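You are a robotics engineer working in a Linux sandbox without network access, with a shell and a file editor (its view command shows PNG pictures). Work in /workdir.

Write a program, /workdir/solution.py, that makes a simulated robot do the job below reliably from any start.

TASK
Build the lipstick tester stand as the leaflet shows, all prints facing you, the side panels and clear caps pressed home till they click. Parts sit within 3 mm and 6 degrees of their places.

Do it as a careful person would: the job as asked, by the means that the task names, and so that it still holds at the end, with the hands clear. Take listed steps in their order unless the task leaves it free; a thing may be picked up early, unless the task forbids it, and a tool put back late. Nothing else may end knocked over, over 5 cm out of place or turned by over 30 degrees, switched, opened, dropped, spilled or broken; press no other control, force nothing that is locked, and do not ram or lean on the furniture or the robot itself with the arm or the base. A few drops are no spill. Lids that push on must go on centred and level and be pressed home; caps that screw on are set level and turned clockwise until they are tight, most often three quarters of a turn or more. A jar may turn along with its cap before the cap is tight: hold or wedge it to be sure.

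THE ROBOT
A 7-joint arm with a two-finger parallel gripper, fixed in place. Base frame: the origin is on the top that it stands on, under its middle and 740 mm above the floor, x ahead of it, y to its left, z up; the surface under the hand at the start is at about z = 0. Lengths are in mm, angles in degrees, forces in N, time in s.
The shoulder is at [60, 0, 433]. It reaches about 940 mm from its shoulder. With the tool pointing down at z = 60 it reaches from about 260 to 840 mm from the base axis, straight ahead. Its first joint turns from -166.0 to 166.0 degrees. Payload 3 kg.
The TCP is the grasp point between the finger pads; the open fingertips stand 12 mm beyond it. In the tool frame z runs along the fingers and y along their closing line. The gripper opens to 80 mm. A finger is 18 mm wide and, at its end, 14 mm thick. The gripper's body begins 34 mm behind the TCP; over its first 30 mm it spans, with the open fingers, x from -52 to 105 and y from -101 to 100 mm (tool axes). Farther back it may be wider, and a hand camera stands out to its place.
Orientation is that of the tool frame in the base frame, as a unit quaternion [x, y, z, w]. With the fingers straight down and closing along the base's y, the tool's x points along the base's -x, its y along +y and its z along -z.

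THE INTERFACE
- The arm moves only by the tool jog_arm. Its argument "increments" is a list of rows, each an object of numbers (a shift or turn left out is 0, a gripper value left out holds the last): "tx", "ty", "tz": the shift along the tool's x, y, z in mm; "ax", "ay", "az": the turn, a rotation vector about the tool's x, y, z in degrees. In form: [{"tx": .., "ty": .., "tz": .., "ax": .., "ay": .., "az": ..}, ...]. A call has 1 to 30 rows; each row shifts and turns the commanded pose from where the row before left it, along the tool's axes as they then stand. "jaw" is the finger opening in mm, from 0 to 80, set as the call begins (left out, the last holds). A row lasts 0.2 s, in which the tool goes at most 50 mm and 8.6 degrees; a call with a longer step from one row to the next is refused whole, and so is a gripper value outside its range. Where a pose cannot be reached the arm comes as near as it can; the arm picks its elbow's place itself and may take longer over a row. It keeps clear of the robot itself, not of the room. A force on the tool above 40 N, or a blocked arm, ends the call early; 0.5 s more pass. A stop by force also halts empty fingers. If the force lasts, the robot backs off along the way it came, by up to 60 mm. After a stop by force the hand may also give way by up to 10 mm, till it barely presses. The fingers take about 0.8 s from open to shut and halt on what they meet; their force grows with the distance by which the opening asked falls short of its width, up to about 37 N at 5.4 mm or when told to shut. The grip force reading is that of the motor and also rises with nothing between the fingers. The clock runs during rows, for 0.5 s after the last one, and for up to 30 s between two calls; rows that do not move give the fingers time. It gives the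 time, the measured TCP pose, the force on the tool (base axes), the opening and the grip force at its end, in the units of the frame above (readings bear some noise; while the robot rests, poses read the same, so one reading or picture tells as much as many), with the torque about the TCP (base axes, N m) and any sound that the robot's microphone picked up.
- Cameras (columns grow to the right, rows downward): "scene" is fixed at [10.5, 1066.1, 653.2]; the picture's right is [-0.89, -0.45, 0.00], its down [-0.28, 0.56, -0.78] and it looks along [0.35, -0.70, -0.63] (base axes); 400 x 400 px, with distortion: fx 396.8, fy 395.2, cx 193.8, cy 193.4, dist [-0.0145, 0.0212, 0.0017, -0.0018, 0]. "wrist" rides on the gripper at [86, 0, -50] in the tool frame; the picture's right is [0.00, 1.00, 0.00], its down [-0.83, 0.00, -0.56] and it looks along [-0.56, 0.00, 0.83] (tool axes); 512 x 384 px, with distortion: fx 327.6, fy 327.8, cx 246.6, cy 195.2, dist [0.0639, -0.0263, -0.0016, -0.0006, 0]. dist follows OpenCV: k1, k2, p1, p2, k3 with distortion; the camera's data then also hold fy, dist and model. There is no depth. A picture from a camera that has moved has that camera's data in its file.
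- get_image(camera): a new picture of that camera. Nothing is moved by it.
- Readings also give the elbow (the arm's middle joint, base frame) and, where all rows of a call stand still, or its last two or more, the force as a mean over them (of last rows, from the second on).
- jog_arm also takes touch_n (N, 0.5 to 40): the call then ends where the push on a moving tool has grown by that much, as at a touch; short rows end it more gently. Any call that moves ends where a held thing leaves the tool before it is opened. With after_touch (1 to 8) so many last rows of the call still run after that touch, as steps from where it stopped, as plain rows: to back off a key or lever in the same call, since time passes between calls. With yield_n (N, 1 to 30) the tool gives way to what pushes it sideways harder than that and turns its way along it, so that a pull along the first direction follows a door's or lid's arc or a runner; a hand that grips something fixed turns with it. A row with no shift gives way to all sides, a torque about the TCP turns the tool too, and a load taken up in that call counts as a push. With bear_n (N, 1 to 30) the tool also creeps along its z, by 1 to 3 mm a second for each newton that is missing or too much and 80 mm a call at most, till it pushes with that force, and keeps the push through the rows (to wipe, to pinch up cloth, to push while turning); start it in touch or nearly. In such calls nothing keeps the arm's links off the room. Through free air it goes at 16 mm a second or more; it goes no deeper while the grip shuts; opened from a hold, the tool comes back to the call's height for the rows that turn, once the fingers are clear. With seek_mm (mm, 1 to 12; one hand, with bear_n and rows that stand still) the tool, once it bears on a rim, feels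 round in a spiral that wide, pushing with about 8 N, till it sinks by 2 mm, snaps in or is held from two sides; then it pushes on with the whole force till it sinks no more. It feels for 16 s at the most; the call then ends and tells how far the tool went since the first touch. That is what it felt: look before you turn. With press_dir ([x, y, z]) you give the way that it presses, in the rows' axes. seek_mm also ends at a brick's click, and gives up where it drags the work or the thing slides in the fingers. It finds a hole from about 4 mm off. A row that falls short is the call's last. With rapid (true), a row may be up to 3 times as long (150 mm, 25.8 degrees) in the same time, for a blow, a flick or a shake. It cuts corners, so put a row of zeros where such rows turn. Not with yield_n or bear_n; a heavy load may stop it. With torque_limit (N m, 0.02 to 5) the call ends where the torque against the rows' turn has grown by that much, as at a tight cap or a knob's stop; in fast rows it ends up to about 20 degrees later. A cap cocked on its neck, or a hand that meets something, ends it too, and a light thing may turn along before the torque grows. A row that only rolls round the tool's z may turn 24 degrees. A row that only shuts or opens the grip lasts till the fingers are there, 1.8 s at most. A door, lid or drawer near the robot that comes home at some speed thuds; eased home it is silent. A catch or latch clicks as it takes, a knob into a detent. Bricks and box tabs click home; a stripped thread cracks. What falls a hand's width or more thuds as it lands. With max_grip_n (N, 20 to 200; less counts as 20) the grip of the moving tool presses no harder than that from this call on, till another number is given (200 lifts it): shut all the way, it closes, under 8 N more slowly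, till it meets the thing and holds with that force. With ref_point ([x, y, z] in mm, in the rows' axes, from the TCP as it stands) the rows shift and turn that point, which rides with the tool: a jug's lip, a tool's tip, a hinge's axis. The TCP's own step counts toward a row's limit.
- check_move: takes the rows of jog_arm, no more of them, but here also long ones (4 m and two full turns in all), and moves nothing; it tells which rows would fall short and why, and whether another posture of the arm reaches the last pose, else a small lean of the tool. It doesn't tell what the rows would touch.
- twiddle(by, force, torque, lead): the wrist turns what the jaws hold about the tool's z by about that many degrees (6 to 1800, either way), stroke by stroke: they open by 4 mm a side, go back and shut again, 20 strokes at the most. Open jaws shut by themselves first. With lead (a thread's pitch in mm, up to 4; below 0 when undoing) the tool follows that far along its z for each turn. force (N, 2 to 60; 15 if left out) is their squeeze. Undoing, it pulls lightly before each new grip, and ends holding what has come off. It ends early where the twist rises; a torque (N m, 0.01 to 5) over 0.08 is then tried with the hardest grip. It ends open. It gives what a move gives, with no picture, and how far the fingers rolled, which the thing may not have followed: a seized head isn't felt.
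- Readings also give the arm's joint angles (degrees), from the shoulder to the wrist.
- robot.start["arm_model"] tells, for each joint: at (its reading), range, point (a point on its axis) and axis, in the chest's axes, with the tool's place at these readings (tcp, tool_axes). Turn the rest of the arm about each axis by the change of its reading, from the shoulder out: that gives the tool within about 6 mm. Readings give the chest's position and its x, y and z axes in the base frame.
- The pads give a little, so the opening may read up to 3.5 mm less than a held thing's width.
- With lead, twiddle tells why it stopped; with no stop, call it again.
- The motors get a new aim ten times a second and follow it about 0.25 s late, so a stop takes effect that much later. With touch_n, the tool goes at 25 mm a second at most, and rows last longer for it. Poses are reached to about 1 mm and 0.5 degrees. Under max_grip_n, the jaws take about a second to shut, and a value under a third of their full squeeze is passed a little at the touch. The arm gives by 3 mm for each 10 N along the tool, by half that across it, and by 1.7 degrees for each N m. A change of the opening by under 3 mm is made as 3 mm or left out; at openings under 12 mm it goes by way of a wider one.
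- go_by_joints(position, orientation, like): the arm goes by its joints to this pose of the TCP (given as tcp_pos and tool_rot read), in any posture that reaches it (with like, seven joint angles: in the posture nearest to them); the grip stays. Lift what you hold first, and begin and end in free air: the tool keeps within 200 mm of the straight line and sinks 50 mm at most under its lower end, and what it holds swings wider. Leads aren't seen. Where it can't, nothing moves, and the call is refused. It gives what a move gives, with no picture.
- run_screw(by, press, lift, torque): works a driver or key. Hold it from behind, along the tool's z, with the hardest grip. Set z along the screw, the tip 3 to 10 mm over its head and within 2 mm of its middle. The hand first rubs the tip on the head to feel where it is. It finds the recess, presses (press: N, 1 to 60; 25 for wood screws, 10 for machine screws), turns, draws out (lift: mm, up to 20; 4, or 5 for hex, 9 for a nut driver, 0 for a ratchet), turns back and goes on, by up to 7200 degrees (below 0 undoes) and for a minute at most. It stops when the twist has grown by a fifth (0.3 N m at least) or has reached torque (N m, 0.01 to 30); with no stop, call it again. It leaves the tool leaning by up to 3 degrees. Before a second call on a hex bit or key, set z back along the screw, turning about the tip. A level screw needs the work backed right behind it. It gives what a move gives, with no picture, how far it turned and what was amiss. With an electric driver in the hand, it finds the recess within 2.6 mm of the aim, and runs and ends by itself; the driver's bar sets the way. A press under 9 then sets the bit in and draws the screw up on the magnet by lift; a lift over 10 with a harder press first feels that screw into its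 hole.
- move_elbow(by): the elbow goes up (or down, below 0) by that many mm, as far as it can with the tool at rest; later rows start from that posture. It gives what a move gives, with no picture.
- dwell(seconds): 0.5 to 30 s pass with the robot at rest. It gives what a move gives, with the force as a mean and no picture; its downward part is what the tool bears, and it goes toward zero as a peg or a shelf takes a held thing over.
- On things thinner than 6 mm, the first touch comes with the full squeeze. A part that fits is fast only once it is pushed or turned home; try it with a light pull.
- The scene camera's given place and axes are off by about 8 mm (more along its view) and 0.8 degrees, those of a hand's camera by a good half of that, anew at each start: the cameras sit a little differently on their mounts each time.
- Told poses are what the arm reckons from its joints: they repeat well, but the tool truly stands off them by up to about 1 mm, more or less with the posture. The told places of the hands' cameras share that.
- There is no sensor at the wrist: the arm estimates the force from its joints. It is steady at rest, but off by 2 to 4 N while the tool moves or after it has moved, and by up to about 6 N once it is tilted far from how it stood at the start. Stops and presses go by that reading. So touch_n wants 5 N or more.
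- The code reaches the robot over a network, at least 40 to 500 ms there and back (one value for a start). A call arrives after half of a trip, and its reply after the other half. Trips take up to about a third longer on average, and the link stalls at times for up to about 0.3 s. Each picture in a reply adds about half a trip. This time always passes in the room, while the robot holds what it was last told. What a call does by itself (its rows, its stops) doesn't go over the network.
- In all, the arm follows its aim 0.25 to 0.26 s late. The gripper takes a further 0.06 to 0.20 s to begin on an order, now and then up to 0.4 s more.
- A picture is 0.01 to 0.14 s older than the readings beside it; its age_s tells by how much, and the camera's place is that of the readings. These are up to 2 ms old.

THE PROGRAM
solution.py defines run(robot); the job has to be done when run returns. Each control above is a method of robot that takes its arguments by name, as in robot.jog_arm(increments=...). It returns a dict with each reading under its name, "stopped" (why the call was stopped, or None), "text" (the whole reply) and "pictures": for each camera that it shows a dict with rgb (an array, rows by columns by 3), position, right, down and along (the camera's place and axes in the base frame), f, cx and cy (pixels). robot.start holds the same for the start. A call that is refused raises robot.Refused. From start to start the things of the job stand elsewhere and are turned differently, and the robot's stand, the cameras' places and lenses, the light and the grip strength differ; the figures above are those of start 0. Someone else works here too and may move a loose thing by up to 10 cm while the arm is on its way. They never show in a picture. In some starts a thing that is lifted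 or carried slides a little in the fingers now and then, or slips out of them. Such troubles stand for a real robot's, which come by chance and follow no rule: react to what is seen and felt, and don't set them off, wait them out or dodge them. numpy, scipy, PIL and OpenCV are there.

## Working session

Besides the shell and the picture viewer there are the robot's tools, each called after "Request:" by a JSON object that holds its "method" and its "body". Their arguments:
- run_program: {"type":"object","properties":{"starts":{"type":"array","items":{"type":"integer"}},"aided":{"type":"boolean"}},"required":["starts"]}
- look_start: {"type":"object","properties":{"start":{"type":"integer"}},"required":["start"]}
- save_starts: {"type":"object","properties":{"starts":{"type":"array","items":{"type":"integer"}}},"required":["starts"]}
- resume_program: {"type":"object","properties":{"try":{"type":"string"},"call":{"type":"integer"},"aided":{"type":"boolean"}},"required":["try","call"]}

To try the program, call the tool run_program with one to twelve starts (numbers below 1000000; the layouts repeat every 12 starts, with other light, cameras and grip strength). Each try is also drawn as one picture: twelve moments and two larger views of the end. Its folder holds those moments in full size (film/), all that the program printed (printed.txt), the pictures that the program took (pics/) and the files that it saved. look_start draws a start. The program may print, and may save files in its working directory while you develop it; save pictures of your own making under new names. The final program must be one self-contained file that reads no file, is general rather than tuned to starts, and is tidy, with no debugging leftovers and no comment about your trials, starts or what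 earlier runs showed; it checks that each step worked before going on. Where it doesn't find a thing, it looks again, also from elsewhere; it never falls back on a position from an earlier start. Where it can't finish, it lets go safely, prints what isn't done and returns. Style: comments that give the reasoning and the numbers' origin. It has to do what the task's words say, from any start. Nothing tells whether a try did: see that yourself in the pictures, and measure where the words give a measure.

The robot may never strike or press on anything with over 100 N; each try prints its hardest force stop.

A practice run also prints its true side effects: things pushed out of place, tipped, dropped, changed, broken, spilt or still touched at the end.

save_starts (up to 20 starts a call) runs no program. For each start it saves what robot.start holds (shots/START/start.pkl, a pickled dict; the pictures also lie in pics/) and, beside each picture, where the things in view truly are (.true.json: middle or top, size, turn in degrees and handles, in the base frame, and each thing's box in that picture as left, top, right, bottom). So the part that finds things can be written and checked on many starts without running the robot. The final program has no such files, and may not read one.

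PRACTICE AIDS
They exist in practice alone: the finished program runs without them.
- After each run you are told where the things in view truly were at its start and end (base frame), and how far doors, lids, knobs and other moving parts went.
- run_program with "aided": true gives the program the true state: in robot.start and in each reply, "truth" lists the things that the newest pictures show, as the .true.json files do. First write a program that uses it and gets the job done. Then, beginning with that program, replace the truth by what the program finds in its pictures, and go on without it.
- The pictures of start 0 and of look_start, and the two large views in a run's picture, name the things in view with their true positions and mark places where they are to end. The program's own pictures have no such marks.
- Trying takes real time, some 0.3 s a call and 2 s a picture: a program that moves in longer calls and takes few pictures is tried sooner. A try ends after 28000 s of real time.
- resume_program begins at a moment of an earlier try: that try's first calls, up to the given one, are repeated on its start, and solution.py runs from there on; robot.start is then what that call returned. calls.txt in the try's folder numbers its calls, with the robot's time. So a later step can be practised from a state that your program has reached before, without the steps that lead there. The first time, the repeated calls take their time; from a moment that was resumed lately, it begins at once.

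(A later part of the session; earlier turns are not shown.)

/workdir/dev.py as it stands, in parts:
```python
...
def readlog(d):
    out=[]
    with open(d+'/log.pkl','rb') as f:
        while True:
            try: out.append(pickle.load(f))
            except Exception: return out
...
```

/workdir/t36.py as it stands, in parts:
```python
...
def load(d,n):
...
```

View /workdir/v/a.png

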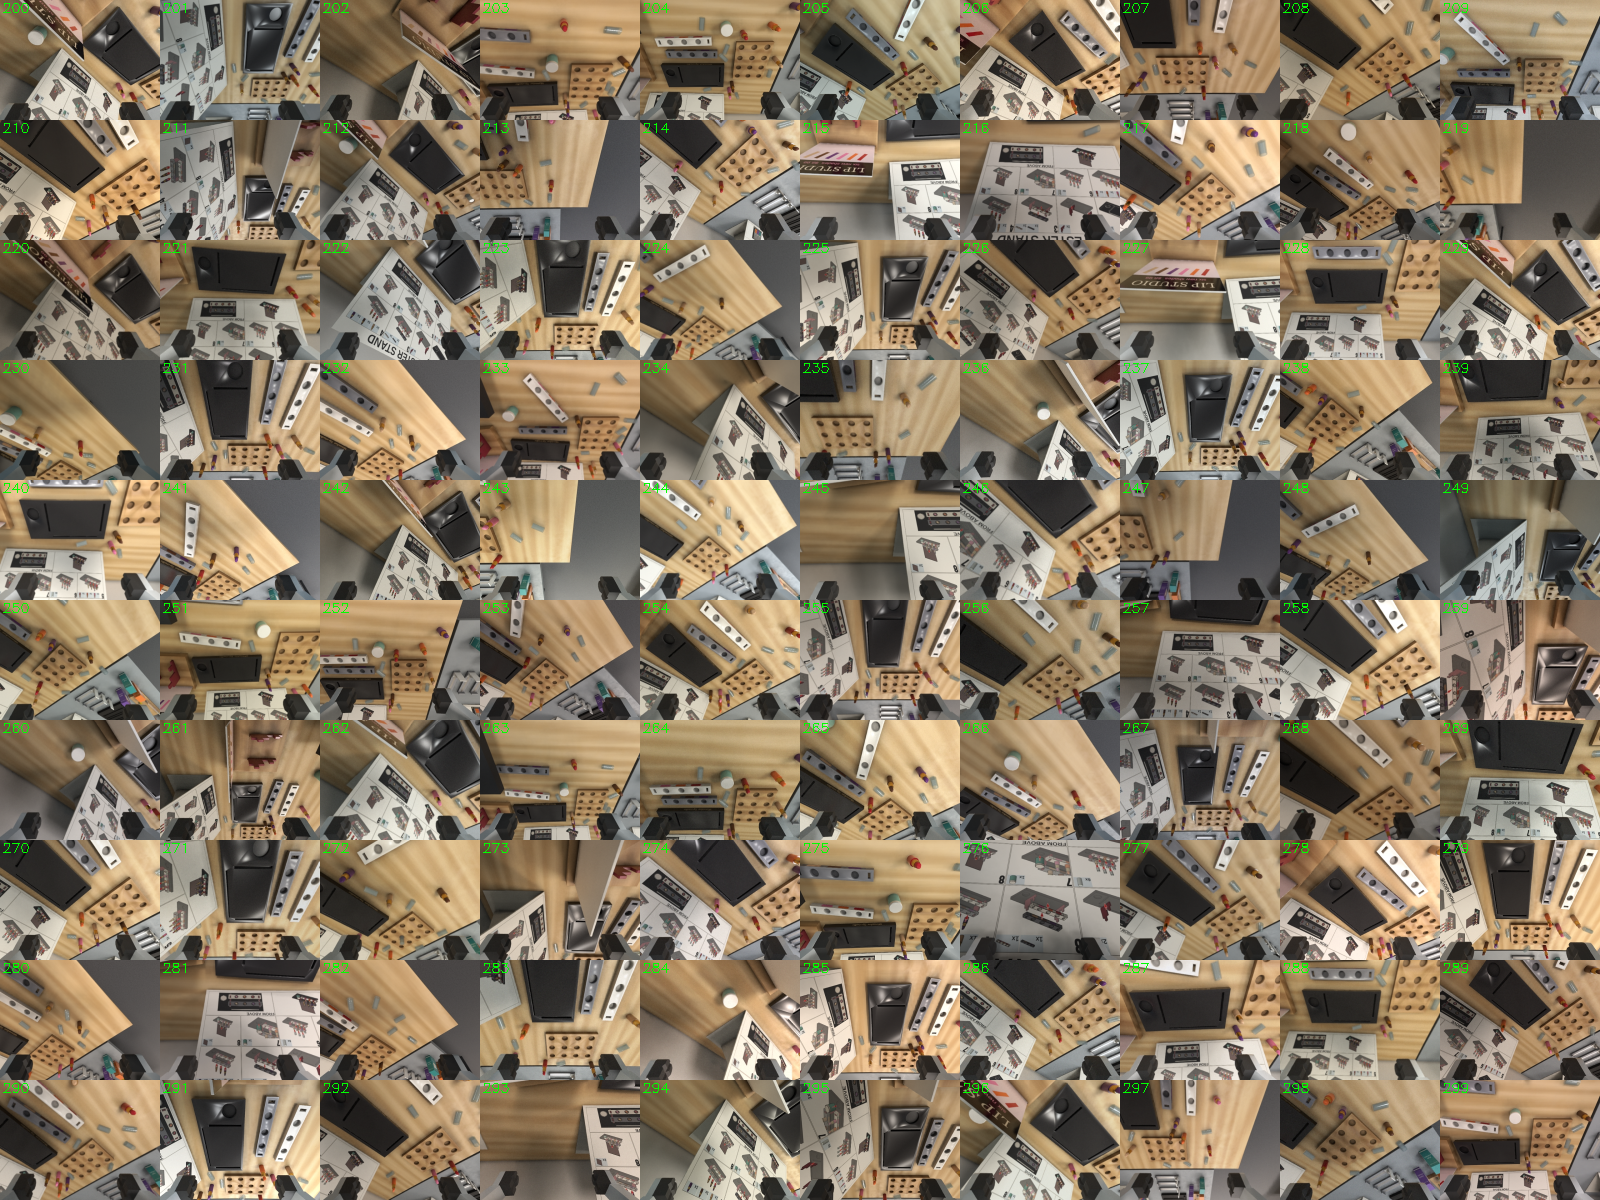

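```bash
cd /workdir; cat t36.py; cat > t47.py <<'EOF'
import pickle,numpy as np,cv2,sys,dev
def stat(rgb):
    rgb=cv2.GaussianBlur(rgb.astype(np.float32),None,1)[:300:3,::3].reshape(-1,3)+1; r,g,b=np.log(rgb).T
    m=(r-g>0.03)&(r-g<0.45)&(g-b>0.17)&(g-b<0.6)&(rgb[:,1]>50); u=m&(rgb.max(1)<248)
    return m.mean(),1-u.sum()/max(m.sum(),1),np.median((r-g)[u]),np.median((g-b)[u]),np.median(rgb[m,1])
A=[]
for s in range(200,300):
    st=pickle.load(open(f'shots/{s}/start.pkl','rb')); A.append((s,*stat(st['pictures']['wrist']['rgb'])))
A=np.array(A); A=A[A[:,1]>0.2]; np.set_printoptions(precision=3,suppress=True,linewidth=150)
print(np.percentile(A[:,1:],[0,5,25,50,75,95,100],axis=0))
for c,name in((2,'clip'),(3,'rg'),(4,'gb'),(5,'G')):
    o=np.argsort(A[:,c]); print(name,'low',A[o[:5],0].astype(int),'high',A[o[-6:],0].astype(int),A[o[-6:],c])
L=dev.readlog('runs/042_start70')
for n,name,k,r,_ in L[:45]:
    if name in('get_image','start'): print(n,np.array(stat(r['pictures']['wrist']['rgb'])))
rgb=cv2.GaussianBlur(L[3][3]['pictures']['wrist']['rgb'].astype(np.float32),None,1)[:300].reshape(-1,3)+1; r,g,b=np.log(rgb).T
m=(g-b>.17)&(g-b<.6)&(r>g)
for lo in range(100,250,15):
    u=m&(rgb[:,1]>=lo)&(rgb[:,1]<lo+15); print(lo,u.sum(),np.median(rgb[u],0),np.median((r-g)[u]).round(3),np.median((g-b)[u]).round(3))
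EOF
python3 t47.py 2>&1 | grep -v Warn
```

```text
# offline survey benchmark on logged pictures
import dev,glob,re,numpy as np,os,ov,sys,time,pickle
from core import *
from multiprocessing import Pool
CAPS={0:[(273,485),(232,494),(363,711)],1:[(745,46),(755,413),(787,178)],2:[(546,417),(810,292),(744,477)],3:[(597,-414),(691,-484),(570,-34)],4:[(482,386),(556,352),(856,109)],5:[(82,559),(49,634),(317,727)],6:[(370,259),(818,109),(493,399)],7:[(424,-53),(598,-529),(487,-555)],8:[(820,364),(827,195),(703,449)],9:[(780,-49),(603,-55),(803,-151)],10:[(666,335),(500,322),(800,243)],11:[(448,613),(346,718),(78,642)]}
def cases():
    out=[]
    for d in sorted(glob.glob('runs/0[23]*')):
        if not os.path.exists(d+'/trace.txt') or not os.path.exists(d+'/states.pkl'): continue
        t=open(d+'/trace.txt').read()
        if 'find_plinth' not in t[:200]: continue
        m=re.search(r'(\d+) +\d+ +\d+ +search tray',t)
        if m: out.append((d,int(m.group(1))))
    return out
def load(d,n):
    j,L,S=ov.world(d,n); 
    later=min([k for k in S if k>n],default=n)
    t=open(d+'/trace.txt').read(); first=int(re.search(r'search tray \[V(\d+)',t).group(1))
    views=[ov.view_of(L,S,k,later) for k in sorted(S) if first<=k<=n]
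    j.scout.camera.slant=S[later][2]; j.scout.camera.wood=S[later][3]
    for v in views: v.camera=j.scout.camera
    if len(S[n])<=6:
        j.scout.spread_table(views)
    P=[p for k,p in S[later][1] if k=='plinth']
    if P: j.scout.plinth.pose=P[0]
    return j,views
def one(c):
    d,n=c; j,views=load(d,n); sc=j.scout; T=dev.start_truth(int(d.split('start')[1])); t0=time.process_time()
    shares={}
    s0=sc.search
    def s(*a,**k):
        r=s0(*a,**k); shares[id(r[0])]=r[1]; return r
    sc.search=s
    for kind in dict.fromkeys(KIT):
        while sc.missing(kind) and sc.find(kind,views): pass
    if hasattr(sc,'sort_shades'): sc.sort_shades()
    T=T+[dict(name='clear lipstick cap',centre=[*c,10]) for c in CAPS[int(d.split('start')[1])%12]]
    msg=[]; low=[]
    for t in j.arm.things:
        if t.kind in KIT and t.kind not in('panel','card','tray'):
            e=min([(norm((t.middle()-x['centre'])[:2]),dev.kind_of(x)) for x in T if dev.kind_of(x) in KIT and (dev.kind_of(x)!='tray' or t.kind=='tray')])
            if e[0]>8 or e[1]!=t.kind: msg.append('%s(%.0f,%.0f|%.0f,%.0f) is %s %.0f off sh%.2f'%(t.kind,*t.middle()[:2],*apply(inv(sc.plinth.pose),t.middle())[:2],e[1],e[0],shares[id(t)]))
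            else: low.append((round(shares[id(t)],2),t.kind))
    msg+=['no cap at %s'%x['centre'][:2] for x in T if dev.kind_of(x)=='cap' and min(norm((t.middle()-x['centre'])[:2]) for t in j.arm.things if t.kind=='cap')>8]
    msg+=['missing '+k for k in dict.fromkeys(KIT) if sc.missing(k)]
    return '%s %d %.0fs %s %s'%(d[5:],len(views),time.process_time()-t0,sorted(low)[:2],'; '.join(msg))
if __name__=='__main__':
    C=[c for c in cases() if len(sys.argv)<2 or any(a in c[0] for a in sys.argv[1:])]
    with Pool(2) as p:
        for r in p.imap(one,C): print(r.replace('np.float64','').replace("'",''),flush=True)
  return _methods._mean(a, axis=axis, dtype=dtype,
  ret = ret.dtype.type(ret / rcount)
[[  0.256   0.      0.1     0.243  85.818]
 [  0.314   0.      0.142   0.265 102.202]
 [  0.449   0.      0.166   0.299 122.692]
 [  0.556   0.      0.184   0.325 140.932]
 [  0.653   0.      0.208   0.35  154.127]
 [  0.774   0.072   0.228   0.382 173.101]
 [  0.842   0.195   0.239   0.409 187.694]]
clip low [200 201 202 203 204] high [232 241 258 278 244 217] [0.071 0.083 0.098 0.127 0.156 0.195]
rg low [205 249 201 237 209] high [233 220 299 289 293 259] [0.228 0.229 0.231 0.232 0.233 0.239]
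gb low [291 237 267 201 249] high [202 210 219 220 208 251] [0.381 0.387 0.387 0.388 0.401 0.409]
G low [257 202 281 220 234] high [258 241 232 217 265 244] [172.806 175.763 175.8   179.638 181.207 187.694]
0 [  0.587   0.529   0.356   0.404 178.92 ]
3 [  0.732   0.741   0.352   0.396 199.131]
6 [  0.446   0.534   0.345   0.393 179.721]
10 [  0.632   0.306   0.348   0.391 155.746]
15 [  0.033   0.662   0.321   0.369 192.657]
21 [  0.723   0.003   0.347   0.387 130.381]
25 [  0.581   0.764   0.358   0.402 211.481]
27 [  0.646   0.546   0.341   0.382 184.481]
32 [ 0.  1. nan nan nan]
39 [  0.697   0.003   0.318   0.361 142.475]
41 [  0.686   0.      0.326   0.376 122.868]
44 [  0.65    0.      0.344   0.388 131.029]
100 3001 [157.712 109.235  74.352] 0.367 0.388
115 2751 [177.612 122.115  82.422] 0.374 0.399
130 3733 [198.864 138.049  92.398] 0.365 0.404
145 5669 [219.685 153.261 101.238] 0.359 0.414
160 9849 [239.597 168.548 111.993] 0.35 0.407
175 15359 [254.979 183.869 124.558] 0.319 0.396
190 21672 [255.744 197.508 137.551] 0.257 0.361
205 26407 [255.785 212.301 152.543] 0.186 0.329
220 18305 [255.821 227.924 168.227] 0.115 0.304
235 3435 [255.888 237.355 178.544] 0.075 0.285
```

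Request:
{"method": "save_starts", "body": {"starts": [300,301,302,303,304,305,306,307,308,309,310,311,312,313,314,315,316,317,318,319]}}

```text
shots/300: start.pkl, pics/000_scene.true.json, pics/000_wrist.true.json
shots/301: start.pkl, pics/000_scene.true.json, pics/000_wrist.true.json
shots/302: start.pkl, pics/000_scene.true.json, pics/000_wrist.true.json
shots/303: start.pkl, pics/000_scene.true.json, pics/000_wrist.true.json
shots/304: start.pkl, pics/000_scene.true.json, pics/000_wrist.true.json
shots/305: start.pkl, pics/000_scene.true.json, pics/000_wrist.true.json
shots/306: start.pkl, pics/000_scene.true.json, pics/000_wrist.true.json
shots/307: start.pkl, pics/000_scene.true.json, pics/000_wrist.true.json
shots/308: start.pkl, pics/000_scene.true.json, pics/000_wrist.true.json
shots/309: start.pkl, pics/000_scene.true.json, pics/000_wrist.true.json
shots/310: start.pkl, pics/000_scene.true.json, pics/000_wrist.true.json
shots/311: start.pkl, pics/000_scene.true.json, pics/000_wrist.true.json
shots/312: start.pkl, pics/000_scene.true.json, pics/000_wrist.true.json
shots/313: start.pkl, pics/000_scene.true.json, pics/000_wrist.true.json
shots/314: start.pkl, pics/000_scene.true.json, pics/000_wrist.true.json
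shots/315: start.pkl, pics/000_scene.true.json, pics/000_wrist.true.json
shots/316: start.pkl, pics/000_scene.true.json, pics/000_wrist.true.json
shots/317: start.pkl, pics/000_scene.true.json, pics/000_wrist.true.json
shots/318: start.pkl, pics/000_scene.true.json, pics/000_wrist.true.json
shots/319: start.pkl, pics/000_scene.true.json, pics/000_wrist.true.json
```

Request:
{"method": "save_starts", "body": {"starts": [320,321,322,323,324,325,326,327,328,329,330,331,332,333,334,335,336,337,338,339]}}

```text
shots/320: start.pkl, pics/000_scene.true.json, pics/000_wrist.true.json
shots/321: start.pkl, pics/000_scene.true.json, pics/000_wrist.true.json
shots/322: start.pkl, pics/000_scene.true.json, pics/000_wrist.true.json
shots/323: start.pkl, pics/000_scene.true.json, pics/000_wrist.true.json
shots/324: start.pkl, pics/000_scene.true.json, pics/000_wrist.true.json
shots/325: start.pkl, pics/000_scene.true.json, pics/000_wrist.true.json
shots/326: start.pkl, pics/000_scene.true.json, pics/000_wrist.true.json
shots/327: start.pkl, pics/000_scene.true.json, pics/000_wrist.true.json
shots/328: start.pkl, pics/000_scene.true.json, pics/000_wrist.true.json
shots/329: start.pkl, pics/000_scene.true.json, pics/000_wrist.true.json
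shots/330: start.pkl, pics/000_scene.true.json, pics/000_wrist.true.json
shots/331: start.pkl, pics/000_scene.true.json, pics/000_wrist.true.json
shots/332: start.pkl, pics/000_scene.true.json, pics/000_wrist.true.json
shots/333: start.pkl, pics/000_scene.true.json, pics/000_wrist.true.json
shots/334: start.pkl, pics/000_scene.true.json, pics/000_wrist.true.json
shots/335: start.pkl, pics/000_scene.true.json, pics/000_wrist.true.json
shots/336: start.pkl, pics/000_scene.true.json, pics/000_wrist.true.json
shots/337: start.pkl, pics/000_scene.true.json, pics/000_wrist.true.json
shots/338: start.pkl, pics/000_scene.true.json, pics/000_wrist.true.json
shots/339: start.pkl, pics/000_scene.true.json, pics/000_wrist.true.json
```

Request:
{"method": "save_starts", "body": {"starts": [340,341,342,343,344,345,346,347,348,349,350,351,352,353,354,355,356,357,358,359]}}

```text
shots/340: start.pkl, pics/000_scene.true.json, pics/000_wrist.true.json
shots/341: start.pkl, pics/000_scene.true.json, pics/000_wrist.true.json
shots/342: start.pkl, pics/000_scene.true.json, pics/000_wrist.true.json
shots/343: start.pkl, pics/000_scene.true.json, pics/000_wrist.true.json
shots/344: start.pkl, pics/000_scene.true.json, pics/000_wrist.true.json
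shots/345: start.pkl, pics/000_scene.true.json, pics/000_wrist.true.json
shots/346: start.pkl, pics/000_scene.true.json, pics/000_wrist.true.json
shots/347: start.pkl, pics/000_scene.true.json, pics/000_wrist.true.json
shots/348: start.pkl, pics/000_scene.true.json, pics/000_wrist.true.json
shots/349: start.pkl, pics/000_scene.true.json, pics/000_wrist.true.json
shots/350: start.pkl, pics/000_scene.true.json, pics/000_wrist.true.json
shots/351: start.pkl, pics/000_scene.true.json, pics/000_wrist.true.json
shots/352: start.pkl, pics/000_scene.true.json, pics/000_wrist.true.json
shots/353: start.pkl, pics/000_scene.true.json, pics/000_wrist.true.json
shots/354: start.pkl, pics/000_scene.true.json, pics/000_wrist.true.json
shots/355: start.pkl, pics/000_scene.true.json, pics/000_wrist.true.json
shots/356: start.pkl, pics/000_scene.true.json, pics/000_wrist.true.json
shots/357: start.pkl, pics/000_scene.true.json, pics/000_wrist.true.json
shots/358: start.pkl, pics/000_scene.true.json, pics/000_wrist.true.json
shots/359: start.pkl, pics/000_scene.true.json, pics/000_wrist.true.json
```

Request:
{"method": "save_starts", "body": {"starts": [360,361,362,363,364,365,366,367,368,369,370,371,372,373,374,375,376,377,378,379]}}

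```text
shots/360: start.pkl, pics/000_scene.true.json, pics/000_wrist.true.json
shots/361: start.pkl, pics/000_scene.true.json, pics/000_wrist.true.json
shots/362: start.pkl, pics/000_scene.true.json, pics/000_wrist.true.json
shots/363: start.pkl, pics/000_scene.true.json, pics/000_wrist.true.json
shots/364: start.pkl, pics/000_scene.true.json, pics/000_wrist.true.json
shots/365: start.pkl, pics/000_scene.true.json, pics/000_wrist.true.json
shots/366: start.pkl, pics/000_scene.true.json, pics/000_wrist.true.json
shots/367: start.pkl, pics/000_scene.true.json, pics/000_wrist.true.json
shots/368: start.pkl, pics/000_scene.true.json, pics/000_wrist.true.json
shots/369: start.pkl, pics/000_scene.true.json, pics/000_wrist.true.json
shots/370: start.pkl, pics/000_scene.true.json, pics/000_wrist.true.json
shots/371: start.pkl, pics/000_scene.true.json, pics/000_wrist.true.json
shots/372: start.pkl, pics/000_scene.true.json, pics/000_wrist.true.json
shots/373: start.pkl, pics/000_scene.true.json, pics/000_wrist.true.json
shots/374: start.pkl, pics/000_scene.true.json, pics/000_wrist.true.json
shots/375: start.pkl, pics/000_scene.true.json, pics/000_wrist.true.json
shots/376: start.pkl, pics/000_scene.true.json, pics/000_wrist.true.json
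shots/377: start.pkl, pics/000_scene.true.json, pics/000_wrist.true.json
shots/378: start.pkl, pics/000_scene.true.json, pics/000_wrist.true.json
shots/379: start.pkl, pics/000_scene.true.json, pics/000_wrist.true.json
```

Request:
{"method": "save_starts", "body": {"starts": [380,381,382,383,384,385,386,387,388,389,390,391,392,393,394,395,396,397,398,399]}}

```text
shots/380: start.pkl, pics/000_scene.true.json, pics/000_wrist.true.json
shots/381: start.pkl, pics/000_scene.true.json, pics/000_wrist.true.json
shots/382: start.pkl, pics/000_scene.true.json, pics/000_wrist.true.json
shots/383: start.pkl, pics/000_scene.true.json, pics/000_wrist.true.json
shots/384: start.pkl, pics/000_scene.true.json, pics/000_wrist.true.json
shots/385: start.pkl, pics/000_scene.true.json, pics/000_wrist.true.json
shots/386: start.pkl, pics/000_scene.true.json, pics/000_wrist.true.json
shots/387: start.pkl, pics/000_scene.true.json, pics/000_wrist.true.json
shots/388: start.pkl, pics/000_scene.true.json, pics/000_wrist.true.json
shots/389: start.pkl, pics/000_scene.true.json, pics/000_wrist.true.json
shots/390: start.pkl, pics/000_scene.true.json, pics/000_wrist.true.json
shots/391: start.pkl, pics/000_scene.true.json, pics/000_wrist.true.json
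shots/392: start.pkl, pics/000_scene.true.json, pics/000_wrist.true.json
shots/393: start.pkl, pics/000_scene.true.json, pics/000_wrist.true.json
shots/394: start.pkl, pics/000_scene.true.json, pics/000_wrist.true.json
shots/395: start.pkl, pics/000_scene.true.json, pics/000_wrist.true.json
shots/396: start.pkl, pics/000_scene.true.json, pics/000_wrist.true.json
shots/397: start.pkl, pics/000_scene.true.json, pics/000_wrist.true.json
shots/398: start.pkl, pics/000_scene.true.json, pics/000_wrist.true.json
shots/399: start.pkl, pics/000_scene.true.json, pics/000_wrist.true.json
```

```bash
cd /workdir; cat > t47.py <<'EOF'
import pickle,numpy as np,cv2,sys,dev
def stat(rgb):
    full=rgb.astype(np.float32); g0=full[:300].mean(2)
    noise=np.median(np.abs(g0-cv2.GaussianBlur(g0,None,1)))
    rgb=cv2.GaussianBlur(full,None,1)[:300:3,::3].reshape(-1,3)+1; r,g,b=np.log(rgb).T
    ok=(rgb.max(1)<248)&(rgb[:,1]>50); w=r-b; c=np.percentile(w[ok],90)
    for _ in range(3): u=ok&(abs(w-c)<.15); c=np.median(w[u])
    return u.mean(),(rgb.max(1)>=248).mean(),np.median((r-g)[u]),np.median((g-b)[u]),np.median(rgb[u,1]),noise
A=[]
for s in range(200,400):
    st=pickle.load(open(f'shots/{s}/start.pkl','rb')); A.append((s,*stat(st['pictures']['wrist']['rgb']),*stat(st['pictures']['scene']['rgb'])[2:4]))
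A=np.array(A); A=A[A[:,1]>0.12]; np.set_printoptions(precision=3,suppress=True,linewidth=150)
print(len(A)); print(np.percentile(A[:,1:],[0,5,25,50,75,95,100],axis=0))
for c,name in((2,'clip'),(3,'rg'),(4,'gb'),(5,'G'),(6,'noise')):
    o=np.argsort(A[:,c]); print(name,'low',A[o[:5],0].astype(int),A[o[:5],c],'high',A[o[-6:],0].astype(int),A[o[-6:],c])
print(np.corrcoef(A[:,[3,4,7,8]].T))
st=dev.readlog('runs/042_start70')[0][3]
for c in('wrist','scene'): print(c,np.array(stat(st['pictures'][c]['rgb'])))
EOF
python3 t47.py 2>&1 | grep -v Warn
```

```text
200
[[  0.143   0.      0.029   0.046  85.94    0.416   0.108   0.231]
 [  0.303   0.      0.127   0.251  98.579   0.504   0.149   0.292]
 [  0.421   0.      0.164   0.294 127.293   0.62    0.175   0.324]
 [  0.52    0.      0.183   0.325 145.422   0.843   0.192   0.349]
 [  0.612   0.001   0.208   0.348 158.027   1.117   0.209   0.37 ]
 [  0.721   0.091   0.235   0.387 172.333   1.424   0.237   0.406]
 [  0.941   0.318   0.319   0.467 182.656   1.643   0.274   0.446]]
clip low [200 201 202 203 204] [0. 0. 0. 0. 0.] high [244 278 217 332 304 392] [0.115 0.12  0.14  0.184 0.238 0.318]
rg low [276 350 205 249 201] [0.029 0.063 0.097 0.1   0.109] high [259 332 335 349 319 397] [0.243 0.248 0.258 0.264 0.317 0.319]
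gb low [276 326 309 291 325] [0.046 0.225 0.225 0.235 0.237] high [251 317 397 319 349 359] [0.407 0.409 0.426 0.458 0.465 0.467]
G low [257 306 359 220 391] [85.94  88.142 89.445 90.284 92.937] high [240 356 330 244 265 367] [173.284 174.988 175.834 180.315 181.641 182.656]
noise low [234 230 245 340 244] [0.416 0.438 0.444 0.459 0.474] high [314 229 339 223 331 286] [1.557 1.569 1.571 1.584 1.617 1.643]
[[1.    0.731 0.344 0.329]
 [0.731 1.    0.259 0.564]
 [0.344 0.259 1.    0.67 ]
 [0.329 0.564 0.67  1.   ]]
wrist [  0.254   0.351   0.361   0.408 152.524   0.569]
scene [  0.331   0.      0.214   0.338 139.743   1.092]
```

```bash
cd /workdir; ls; wc -l src/*.py core.py; cat build.sh; cat src/d_eyes.py
```

```text
__pycache__
build.sh
cal0.npy
cal0.py
calall.py
calib.pkl
capdata.pkl
capdata.py
capf.pkl
capf.py
capg.py
caps.pkl
capview.py
cardtest.py
cardtest2.py
col.pkl
collect.py
core.py
crop.py
crops.py
data.py
dev.py
droptest.py
e1.py
e2.py
e3.py
e4.py
e5.py
e6.py
ed.py
ex.py
gain.pkl
geo.py
gmm.py
kin.py
lg.py
lib0.py
lip.pkl
lipdata.py
m1.py
nw.py
ov.py
pics
replay.py
runs
sheet.py
shots
show.py
sim.py
simall.txt
simtr
sol_tracer.py
solution.py
src
st2.py
start0
stats.pkl
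stats.py
t1.py
t10.py
t11.py
t12.py
t13.py
t14.py
t15.py
t16.py
t17.py
t18.py
t19.py
t2.py
t20.py
t21.py
t22.py
t23.py
t24.py
t25.py
t26.py
t27.py
t28.py
t29.py
t3.py
t30.py
t31.py
t32.py
t33.py
t34.py
t35.py
t36.py
t37.py
t38.py
t39.py
t4.py
t40.py
t41.py
t42.py
t43.py
t44.py
t45.py
t46.py
t47.py
t5.py
t6.py
t7.py
t8.pkl
t8.py
t9.py
tab.py
tr.sh
tracer.py
v
why.py
why.sh
   299 src/a_shapes.py
   314 src/b_arm.py
   229 src/c_plan.py
   359 src/d_eyes.py
   359 src/e_scout.py
   361 src/f_job.py
  1921 core.py
  3842 total
cd /workdir; cat src/*.py > core.py


# ------------------------------------------------------------------ pictures

# Colours relative to the table's wood, which cancels the camera's cast: mean
# and spread of lightness, warmth and pinkness (see tones_of), measured on
# the parts. A second row is the same stuff in shade or at a glancing angle.
COLOURS = {
    'wood': [(.2, -.04, -.01, .16, .06, .028), (-.25, .07, -.005, .35, .06, .028)],
    'black': [(-1.1, -.255, .025, .28, .05, .025), (-1.2, 0, .02, .4, .12, .04)],
    'white': [(.41, -.295, -.005, .18, .045, .022), (.08, -.23, 0, .2, .04, .02)],
    'grey': [(-.07, -.335, .025, .3, .04, .02)],
    'clear': [(-.02, -.28, -.052, .16, .05, .017), (-.09, -.18, -.033, .17, .05, .017),
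              (-.35, -.23, -.012, .17, .05, .014)],  # on the tray
    'pink': [(0, -.18, .105, .26, .06, .03)],
    'gold': [(-.58, .71, -.12, .22, .13, .055), (-.5, .49, -.03, .18, .12, .055)],
    'maroon': [(-.75, .07, .7, .28, .08, .16), (-.8, .16, .42, .3, .07, .16),
               (.1, -.2, .3, .22, .05, .12)],  # under glare
    'teal': [(-.34, -.21, -.21, .25, .075, .05)],
    'violet': [(-.68, -.16, .31, .26, .08, .1), (-.72, -.38, .58, .22, .12, .13)],
    'cocoa': [(-.92, .25, .085, .24, .095, .045)],
    'sand': [(-.14, .07, .05, .17, .045, .02), (-.49, .155, .058, .17, .05, .022)],
    'ruby': [(-.78, .32, .52, .22, .08, .17), (-.6, .26, 1.02, .25, .08, .14)],
    'coral': [(-.55, .52, .26, .24, .13, .05)],
    'peony': [(-.42, -.035, .46, .24, .065, .1), (-.2, -.15, .58, .22, .06, .07)],
}


def tones_of(picture, wood):
    """Lightness, warmth and pinkness, as logarithms. Warmth runs from white to the wood's hue."""
    rgb = picture / wood + 0.06
    r, g, b = np.log(rgb).transpose(2, 0, 1)
    r = np.where(picture[..., 0] > 245, np.maximum(r, g + 0.55 * (g - b)), r)  # red is first to saturate
    return np.log(rgb.mean(2)), 0.5 * (r - g) + 0.87 * (g - b), 0.87 * (r - g) - 0.5 * (g - b)


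def frame_of(picture):
    axes = np.array([picture['right'], picture['down'], picture['along']]).T
    return rigid(Rotation.from_matrix(axes).as_matrix(), picture['position'])


class Camera:
    """What is known of the hand camera."""

    def __init__(self, picture, tool):
        self.in_tool = inv(tool) @ frame_of(picture)
        self.slant = np.eye(4)  # how it truly sits, from where it is told to
        self.wood = None  # the table's colour as it sees it


class View:
    """A picture of the hand camera, freed of its distortion."""

    def __init__(self, picture, camera, opening):
        self.camera, self.told = camera, frame_of(picture)
        self.focal = np.array([picture['f'], picture['fy']])
        self.centre = np.array([picture['cx'], picture['cy']])
        K = np.vstack([np.c_[np.diag(self.focal), self.centre], [0, 0, 1]])
        size = picture['rgb'].shape[1::-1]
        x, y = cv2.initUndistortRectifyMap(K, np.array(picture['dist']), None, K, size, cv2.CV_32F)
        self.rgb = cv2.remap(picture['rgb'].astype(np.float32), x, y, cv2.INTER_CUBIC).clip(0, 255)
        hidden = ((x < 1) | (y < 1) | (x > size[0] - 2) | (y > size[1] - 2)).astype(np.uint8)
        for finger in np.split(fingers(opening), 2):
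            for part in (finger[finger[:, 2] > -15], finger[finger[:, 2] < -7]):
                self.paint(hidden, apply(self.told @ inv(camera.in_tool), part))
        self.clear = 1 - cv2.dilate(hidden, np.ones((7, 7))).astype(np.float32)

    def pose(self):
        return self.told @ self.camera.slant

    def eye(self):
        return self.pose()[:3, 3]

    def project(self, points):
        local = apply(inv(self.pose()), points)
        return local[..., :2] / np.maximum(local[..., 2:], 1e-3) * self.focal + self.centre

    def rays(self, pixels):
        flat = (pixels - self.centre) / self.focal
        return unit(np.concatenate([flat, np.ones_like(flat[..., :1])], -1)) @ self.pose()[:3, :3].T

    def paint(self, mask, points):
        """Mark the pixels that a convex body covers."""
        points = points[apply(inv(self.pose()), points)[:, 2] > 20]
        if len(points):
            cv2.fillConvexPoly(mask, cv2.convexHull(self.project(points).round().astype(np.int32)), 1)

    def uncovered(self, things):
        """1 where neither the fingers nor any of the things fill the picture."""
        mask = np.zeros(self.clear.shape, np.uint8)
        for thing in things:
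            for solid in thing.solids:
                self.paint(mask, apply(thing.pose, solid.skin(50)))
        return self.clear * (1 - cv2.dilate(mask, np.ones((5, 5))))

    @cached_property
    def tones(self):
        """The camera sets its exposure anew for each picture, so the wood in it is the measure of lightness."""
        smooth = cv2.GaussianBlur(self.rgb, None, 0.7)
        light, warm, pink = tones_of(smooth[::4, ::4], self.camera.wood)
        wood = light[(abs(warm) < 0.13) & (abs(pink) < 0.04) & (light > -0.7)]
        exposure = np.percentile(wood, 60) - 0.09 if len(wood) > 0.02 * light.size else 0.0
        return tones_of(smooth, self.camera.wood * np.exp(exposure))

    @cached_property
    def likeness(self):
        """For each colour, how well each pixel suits it beside the one that suits best."""
        tones = self.tones
        density = {name: sum(np.exp(-0.5 * sum(((t - m) / s) ** 2 for t, m, s in zip(tones, row, row[3:])))
                             / (row[3] * row[4] * row[5]) for row in rows) for name, rows in COLOURS.items()}
        best = np.max([*density.values(), 2 * density['wood']], axis=0) + 1
        likeness = {name: d / best for name, d in density.items()}
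        likeness['brown'] = np.maximum(likeness['cocoa'], likeness['sand'])
        likeness['hole'] = np.clip((cv2.blur(tones[0], (41, 41)) - tones[0]) / 0.3, 0, 1)
        return likeness


def sample(image, pixels):
    """An image's values at any array of pixel positions; zero outside it."""
    flat = pixels.reshape(-1, 2).clip(-9, 9999).astype(np.float32)
    rows = np.resize(flat, (len(flat) // 1000 + 1, 1000, 2))  # remap wants a picture-sized map
    values = cv2.remap(image, rows, None, cv2.INTER_LINEAR)
    return values.reshape(-1, *image.shape[2:])[:len(flat)].reshape(pixels.shape[:-1] + image.shape[2:])


def wood_colour(views):
    """The median of the pixels that have a hue which wood can have under any cast."""
    rgb = np.vstack([v.rgb[::4, ::4].reshape(-1, 3) for v in views]) + 1
    r, g, b = np.log(rgb).T
    return np.median(rgb[(abs(r - g - 0.19) < 0.12) & (abs(g - b - 0.35) < 0.17) & (rgb[:, 1] > 70)], axis=0)


# ------------------------------------------------------------------- fitting

def outline(thing, view, others):
    """Points of the thing, in its own frame, at which the picture should show
    an edge; with their pixels, the outward normals there and the colour inside."""
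    eye = view.eye()
    step = np.clip(norm(thing.middle() - eye) / 70, 1.5, 5)
    edges = [s.edges(apply(inv(thing.pose), eye), step) for s in thing.coloured]
    points, tangents = (np.vstack(a) for a in zip(*edges))
    colours = np.repeat([s.colour for s in thing.coloured], [len(p) for p, _ in edges])
    pixels = view.project(apply(thing.pose, points))
    along = view.project(apply(thing.pose, points + 0.1 * tangents)) - pixels
    normals = unit(along)[:, ::-1] * [1, -1]
    distance = norm(apply(thing.pose, points) - eye)
    names, own = np.array([s.colour for s in thing.looks]), []
    good = (sample(view.clear, pixels) > 0.99) & (norm(along) * distance > 0.2 * 0.1 * view.focal[0])
    for side in (-1, 1):
        depth, solid = thing.hit(eye, view.rays(pixels + side * 0.6 * normals))
        seen = np.where(np.isfinite(depth), names[solid], '')
        own.append(seen == colours)
        good &= (depth > distance - 6) & (seen != 'any')
    good &= own[0] != own[1]
    for other in others:
        if good.any() and other is not thing:
            good[good] = other.hit(eye, view.rays(pixels[good]))[0] > distance[good] - 1
    normals *= np.where(own[0], 1, -1)[:, None]
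    return points[good], pixels[good], normals[good], colours[good]


def find_edges(view, pixels, normals, colours, reach):
    """Along each normal, the offset to the likeliest edge, and the trust in it
    (0 to 1). An edge is a peak of the colour's slope, best with the right
    colour inside and another outside, and within about `reach` pixels."""
    steps = np.arange(-2 * reach - 3, 2 * reach + 3.1, 0.5)
    spots = pixels[:, None] + steps[:, None] * normals[:, None]
    rgb = sample(view.rgb, spots) / view.camera.wood
    slope = gaussian_filter1d(rgb, 1.4, axis=1, order=1)
    slope = norm(slope - 0.7 * slope.mean(2, keepdims=True))  # shadows change lightness more than hue
    own = np.zeros(slope.shape)
    for colour in set(colours):
        own[colours == colour] = sample(view.likeness[colour], spots[colours == colour])
    own = gaussian_filter1d(own, 1.5, axis=1)
    before, here, after = slope[:, 3:-5], slope[:, 4:-4], slope[:, 5:-3]
    trust = (here >= before) * (here > after) * here / (here + 0.01) * sample(view.clear, spots[:, 4:-4])
    trust *= 0.15 + 0.85 * np.maximum(own[:, :-8] - own[:, 8:], 0)
    offsets = steps[4:-4] + 0.25 * (before - after) / np.minimum(before - 2 * here + after, -1e-9)
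    best = np.arange(len(pixels)), np.argmax(trust * np.exp(-0.5 * (steps[4:-4] / reach) ** 2), axis=1)
    return offsets[best] * (trust[best] > 0), trust[best]


def fit(thing, views, others, leeway, frame, reaches=(8, 5, 3, 2, 1.5), slant_leeway=np.zeros(6)):
    """Move the thing till its outline lies on the pictures' edges. `leeway` is how
    far it may be off along and about the axes of `frame`, and `slant_leeway` the
    same for the camera on its mount. Gives the share of the outline that was found."""
    camera, start, slant = views[0].camera, thing.pose, views[0].camera.slant
    leeway = np.r_[leeway, slant_leeway]
    free = np.eye(12)[leeway > 0] * leeway

    def put(x):
        thing.pose = frame @ twist((x @ free)[:6]) @ inv(frame) @ start
        camera.slant = slant @ twist((x @ free)[6:])

    def misses(x):
        put(x)
        return np.concatenate([np.sum((view.project(apply(thing.pose, points)) - edges) * normals, 1)
                               for view, points, edges, normals, _ in found])

    x = np.zeros(len(free))
    for reach in reaches:
        found = []
        for view in views:
            points, pixels, normals, colours = outline(thing, view, others)
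            if len(points):
                offsets, trust = find_edges(view, pixels, normals, colours, reach)
                found.append((view, points, pixels + offsets[:, None] * normals, normals, trust))
        if not found:
            return 0.0
        trust, miss = np.concatenate([f[4] for f in found]), misses(x)
        J = np.array([misses(x + 0.01 * e) - miss for e in np.eye(len(x))]).T * 100
        step = np.zeros(len(x))
        for _ in range(6):  # Cauchy weights let stray edges count for little
            weights = trust / (reach ** 2 + (2.5 * (miss + J @ step)) ** 2) * 1.5
            step = -np.linalg.solve(J.T @ (J * weights[:, None]) + np.eye(len(x)), J.T @ (weights * miss) + x)
        x += step
        miss = misses(x)
    return np.sum(trust * np.exp(-0.5 * miss ** 2)) / (len(trust) + 10)


def is_seen(points, view, others):
    """For each point, if it is in the picture and neither the fingers nor the others hide it."""
    pixels = view.project(points)
    seen = sample(view.clear, pixels) > 0.99
    for other in others:
        seen &= other.hit(view.eye(), view.rays(pixels))[0] > norm(points - view.eye()) - 2
    return seen


def cap_facing(cap, view, others):
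    """Evidence that a lying cap's top is where its pose says, and not its mouth.
    Seen at a slant, a lid is darker than its rim and a mouth lighter, and through
    a mouth the wood looks warmer. The weights are fitted on pictures of caps."""
    eye = apply(inv(cap.pose), view.eye())
    up, a = unit(eye * (X + Y)), np.radians(np.linspace(-45, 45, 13))[:, None]
    near, far = (43.8, 0) if eye[2] > 21.9 else (0, 43.8)
    evidence = -0.38
    for z, side, tone, weight in ((near, 1, 0, -12.7), (far, -1, 1, 18.0), (far, 1, 1, 5.4)):
        arc = side * np.cos(a) * up + np.sin(a) * np.cross(Z, up)
        points = apply(cap.pose, z * Z + np.array([5, 5.8, 6.6, 7.4, 9, 9.5, 10])[:, None, None] * arc)
        if is_seen(points, view, others).mean() < 0.8:
            return 0.0
        values = sample(view.tones[tone], view.project(points))
        evidence += weight * np.median(values[:4].mean(0) - values[4:].mean(0))  # the median drops highlights
    return evidence * np.sign(near - far)


def bar_facing(bar, view, others):
    """Evidence that a bar's three colour swatches are on its front. Their hue
    differs from the bar's by 0.18 or more; a bare side varies by under 0.05."""
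    side = unit(apply(inv(bar.pose), view.eye()))[1]
    points = apply(bar.pose, [[(x + d, 17 * np.sign(side), 9) for d in (-27, -8, 0, 8, 27)] for x in (-55, 0, 55)])
    hues = sample(np.dstack(view.tones[1:]), view.project(points))
    contrast = norm(hues[:, 1:4].mean(1) - hues[:, ::4].mean(1))[is_seen(points, view, others).all(1)]
    if abs(side) < 0.3 or len(contrast) < 2:
        return 0.0
    return -np.sign(side) * (2.0 if np.median(contrast) > 0.1 else -0.6)


def panel_facing(panel, view, others):
    """Evidence that a panel's tall end is where its pose says: more of its outline is found that way."""
    right, wrong = (fit(Thing('panel', pose), [view], others, [2, 2, 0, 0, 0, 2], shift(*panel.middle()), (3, 2, 1.5))
                    for pose in (panel.pose, flipped(panel)))
    return 10 * (right - wrong)


def shade_suits(lipstick, views, others):
    """For each of the shades, how well it suits a lipstick's base and bullet."""
    points = apply(lipstick.pose, np.vstack([solid.skin(4) for solid in lipstick.solids[::2]]))
    spots = [view.project(points[is_seen(points, view, others)]) for view in views]
    return [np.log(np.concatenate([sample(view.likeness[shade], s) for view, s in zip(views, spots)]) + 0.02).mean()
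            for shade in SHADES]


def flipped(thing):
    """The pose that fills the same room the other way round."""
    return thing.pose @ (shift(z=thing.height) @ turn('x', 180) if thing.round else turn('z', 180))


# ----------------------------------------------------------------- searching

class Matcher:
    """Rates poses of a kind of thing by how much of its colours they explain."""

    def __init__(self, kind, views, known):
        self.thing = Thing(kind, shift())
        solids = self.thing.coloured
        step = max(8, np.sqrt(sum(np.prod(np.sort(s.half)[1:]) for s in solids) / 8))
        parts = []
        for solid in solids:
            points, areas = solid.patches(step)
            bare = np.min([s.distance(points + 0.05 * unit(areas)) for s in self.thing.looks], axis=0) > 0
            bare &= norm(areas) > 5
            parts.append((points[bare], areas[bare], [solid.colour] * bare.sum()))
        self.points, self.areas, self.colours = (np.concatenate(a) for a in zip(*parts))
        self.views = views
        self.evidence = [{colour: self.votes(view, colour) * mask for colour in np.unique(self.colours)}
                         for view, mask in ((view, view.uncovered(known)) for view in views)]

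    def votes(self, view, colour):
        """How much each pixel speaks for a colour, or against it."""
        likeness = view.likeness[colour]
        if self.thing.kind in ('cap', 'white', 'grey'):  # a patch far wider than these is the floor or a counter
            half = int(3.6 * self.thing.solids[0].half[1] * view.focal[0] / view.eye()[2])
            likeness = likeness - cv2.medianBlur(np.uint8(255 * likeness), 2 * min(half, 120) + 1) / np.float32(255)
        return likeness - (0.1 if colour == 'gold' else 0.35)  # gold mirrors, so that little of it need look so

    def score(self, poses):
        """The area, as the cameras see it, that has the right colour, less that which hasn't. The
        measure is the thing's mean silhouette, which is a quarter of its surface."""
        totals = {colour: np.zeros(len(poses)) for colour in self.evidence[0]}
        for view, evidence in zip(self.views, self.evidence):
            shown = np.maximum(unit(apply(inv(poses), view.eye()[None])[:, 0] - self.points.mean(0)) @ self.areas.T, 0)
            pixels = view.project(apply(poses, self.points))
            for colour, image in evidence.items():
                mine = self.colours == colour
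                totals[colour] += np.sum(shown[:, mine] * sample(image, pixels[:, mine]), 1)
        if 'gold' in totals:  # a lipstick needs both its colours, for wood in shade looks like sand
            totals = {'both': 2.3 * np.sqrt(np.prod(np.maximum(list(totals.values()), 0), axis=0))}
        return 4 * sum(totals.values()) / norm(self.areas).sum()

    def guesses(self, rests, count, random):
        """Rest poses, turned at random and slid along the table till a patch lies on a pixel of its colour."""
        guesses = []
        for view, evidence in zip(self.views, self.evidence):
            for colour, image in evidence.items():
                pixels = np.argwhere(image > 0.2)[:, ::-1]
                if len(pixels):
                    n = count // (len(self.views) * len(evidence))
                    rays = view.rays(random.choice(pixels, n) + 0.0)
                    poses = twists(random.uniform(-180, 180, (n, 1)) * np.eye(6)[5]) @ random.choice(rests, n)
                    patch = apply(poses, random.choice(self.points[self.colours == colour], (n, 1)))[:, 0]
                    seen = view.eye() + rays * ((patch[:, 2] - view.eye()[2]) / rays[:, 2])[:, None]
                    poses[:, :3, 3] += seen - patch
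                    guesses.append(poses[rays[:, 2] < -0.3])
        return np.concatenate(guesses + [np.zeros((0, 4, 4))])

    def climb(self, poses, leeway, random, rounds=10, tries=30):
        """Improve each pose by random steps, ever smaller, about the thing's middle."""
        for k in range(rounds):
            steps = random.normal(size=(len(poses), tries, 6)) * leeway * 0.75 ** k
            steps[:, 0] = 0
            middles = apply(poses, Z[None] * self.thing.height / 2)
            moves = twists(steps.reshape(-1, 6)).reshape(len(poses), tries, 4, 4)
            moves[..., :3, 3] += middles - (moves[..., :3, :3] @ middles[..., None])[..., 0]
            trials = moves @ poses[:, None]
            scores = self.score(trials.reshape(-1, 4, 4)).reshape(len(poses), tries)
            poses = trials[np.arange(len(poses)), scores.argmax(1)]
        return poses

    def distinct(self, poses, scores, count):
        """The best poses, leaving out those that are much like a better one."""
        size = self.thing.solids[0].half * (not self.thing.round)
        ends = apply(poses, [size * (X + Y), -size * (X + Y) + self.thing.height * Z])
        free, chosen = scores > 0, []
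        while free.any() and len(chosen) < count:
            chosen.append(np.argmax(np.where(free, scores, -1)))
            free &= norm(ends - ends[chosen[-1]]).max(1) > 18 + size.max() / 4
        return poses[chosen]
```

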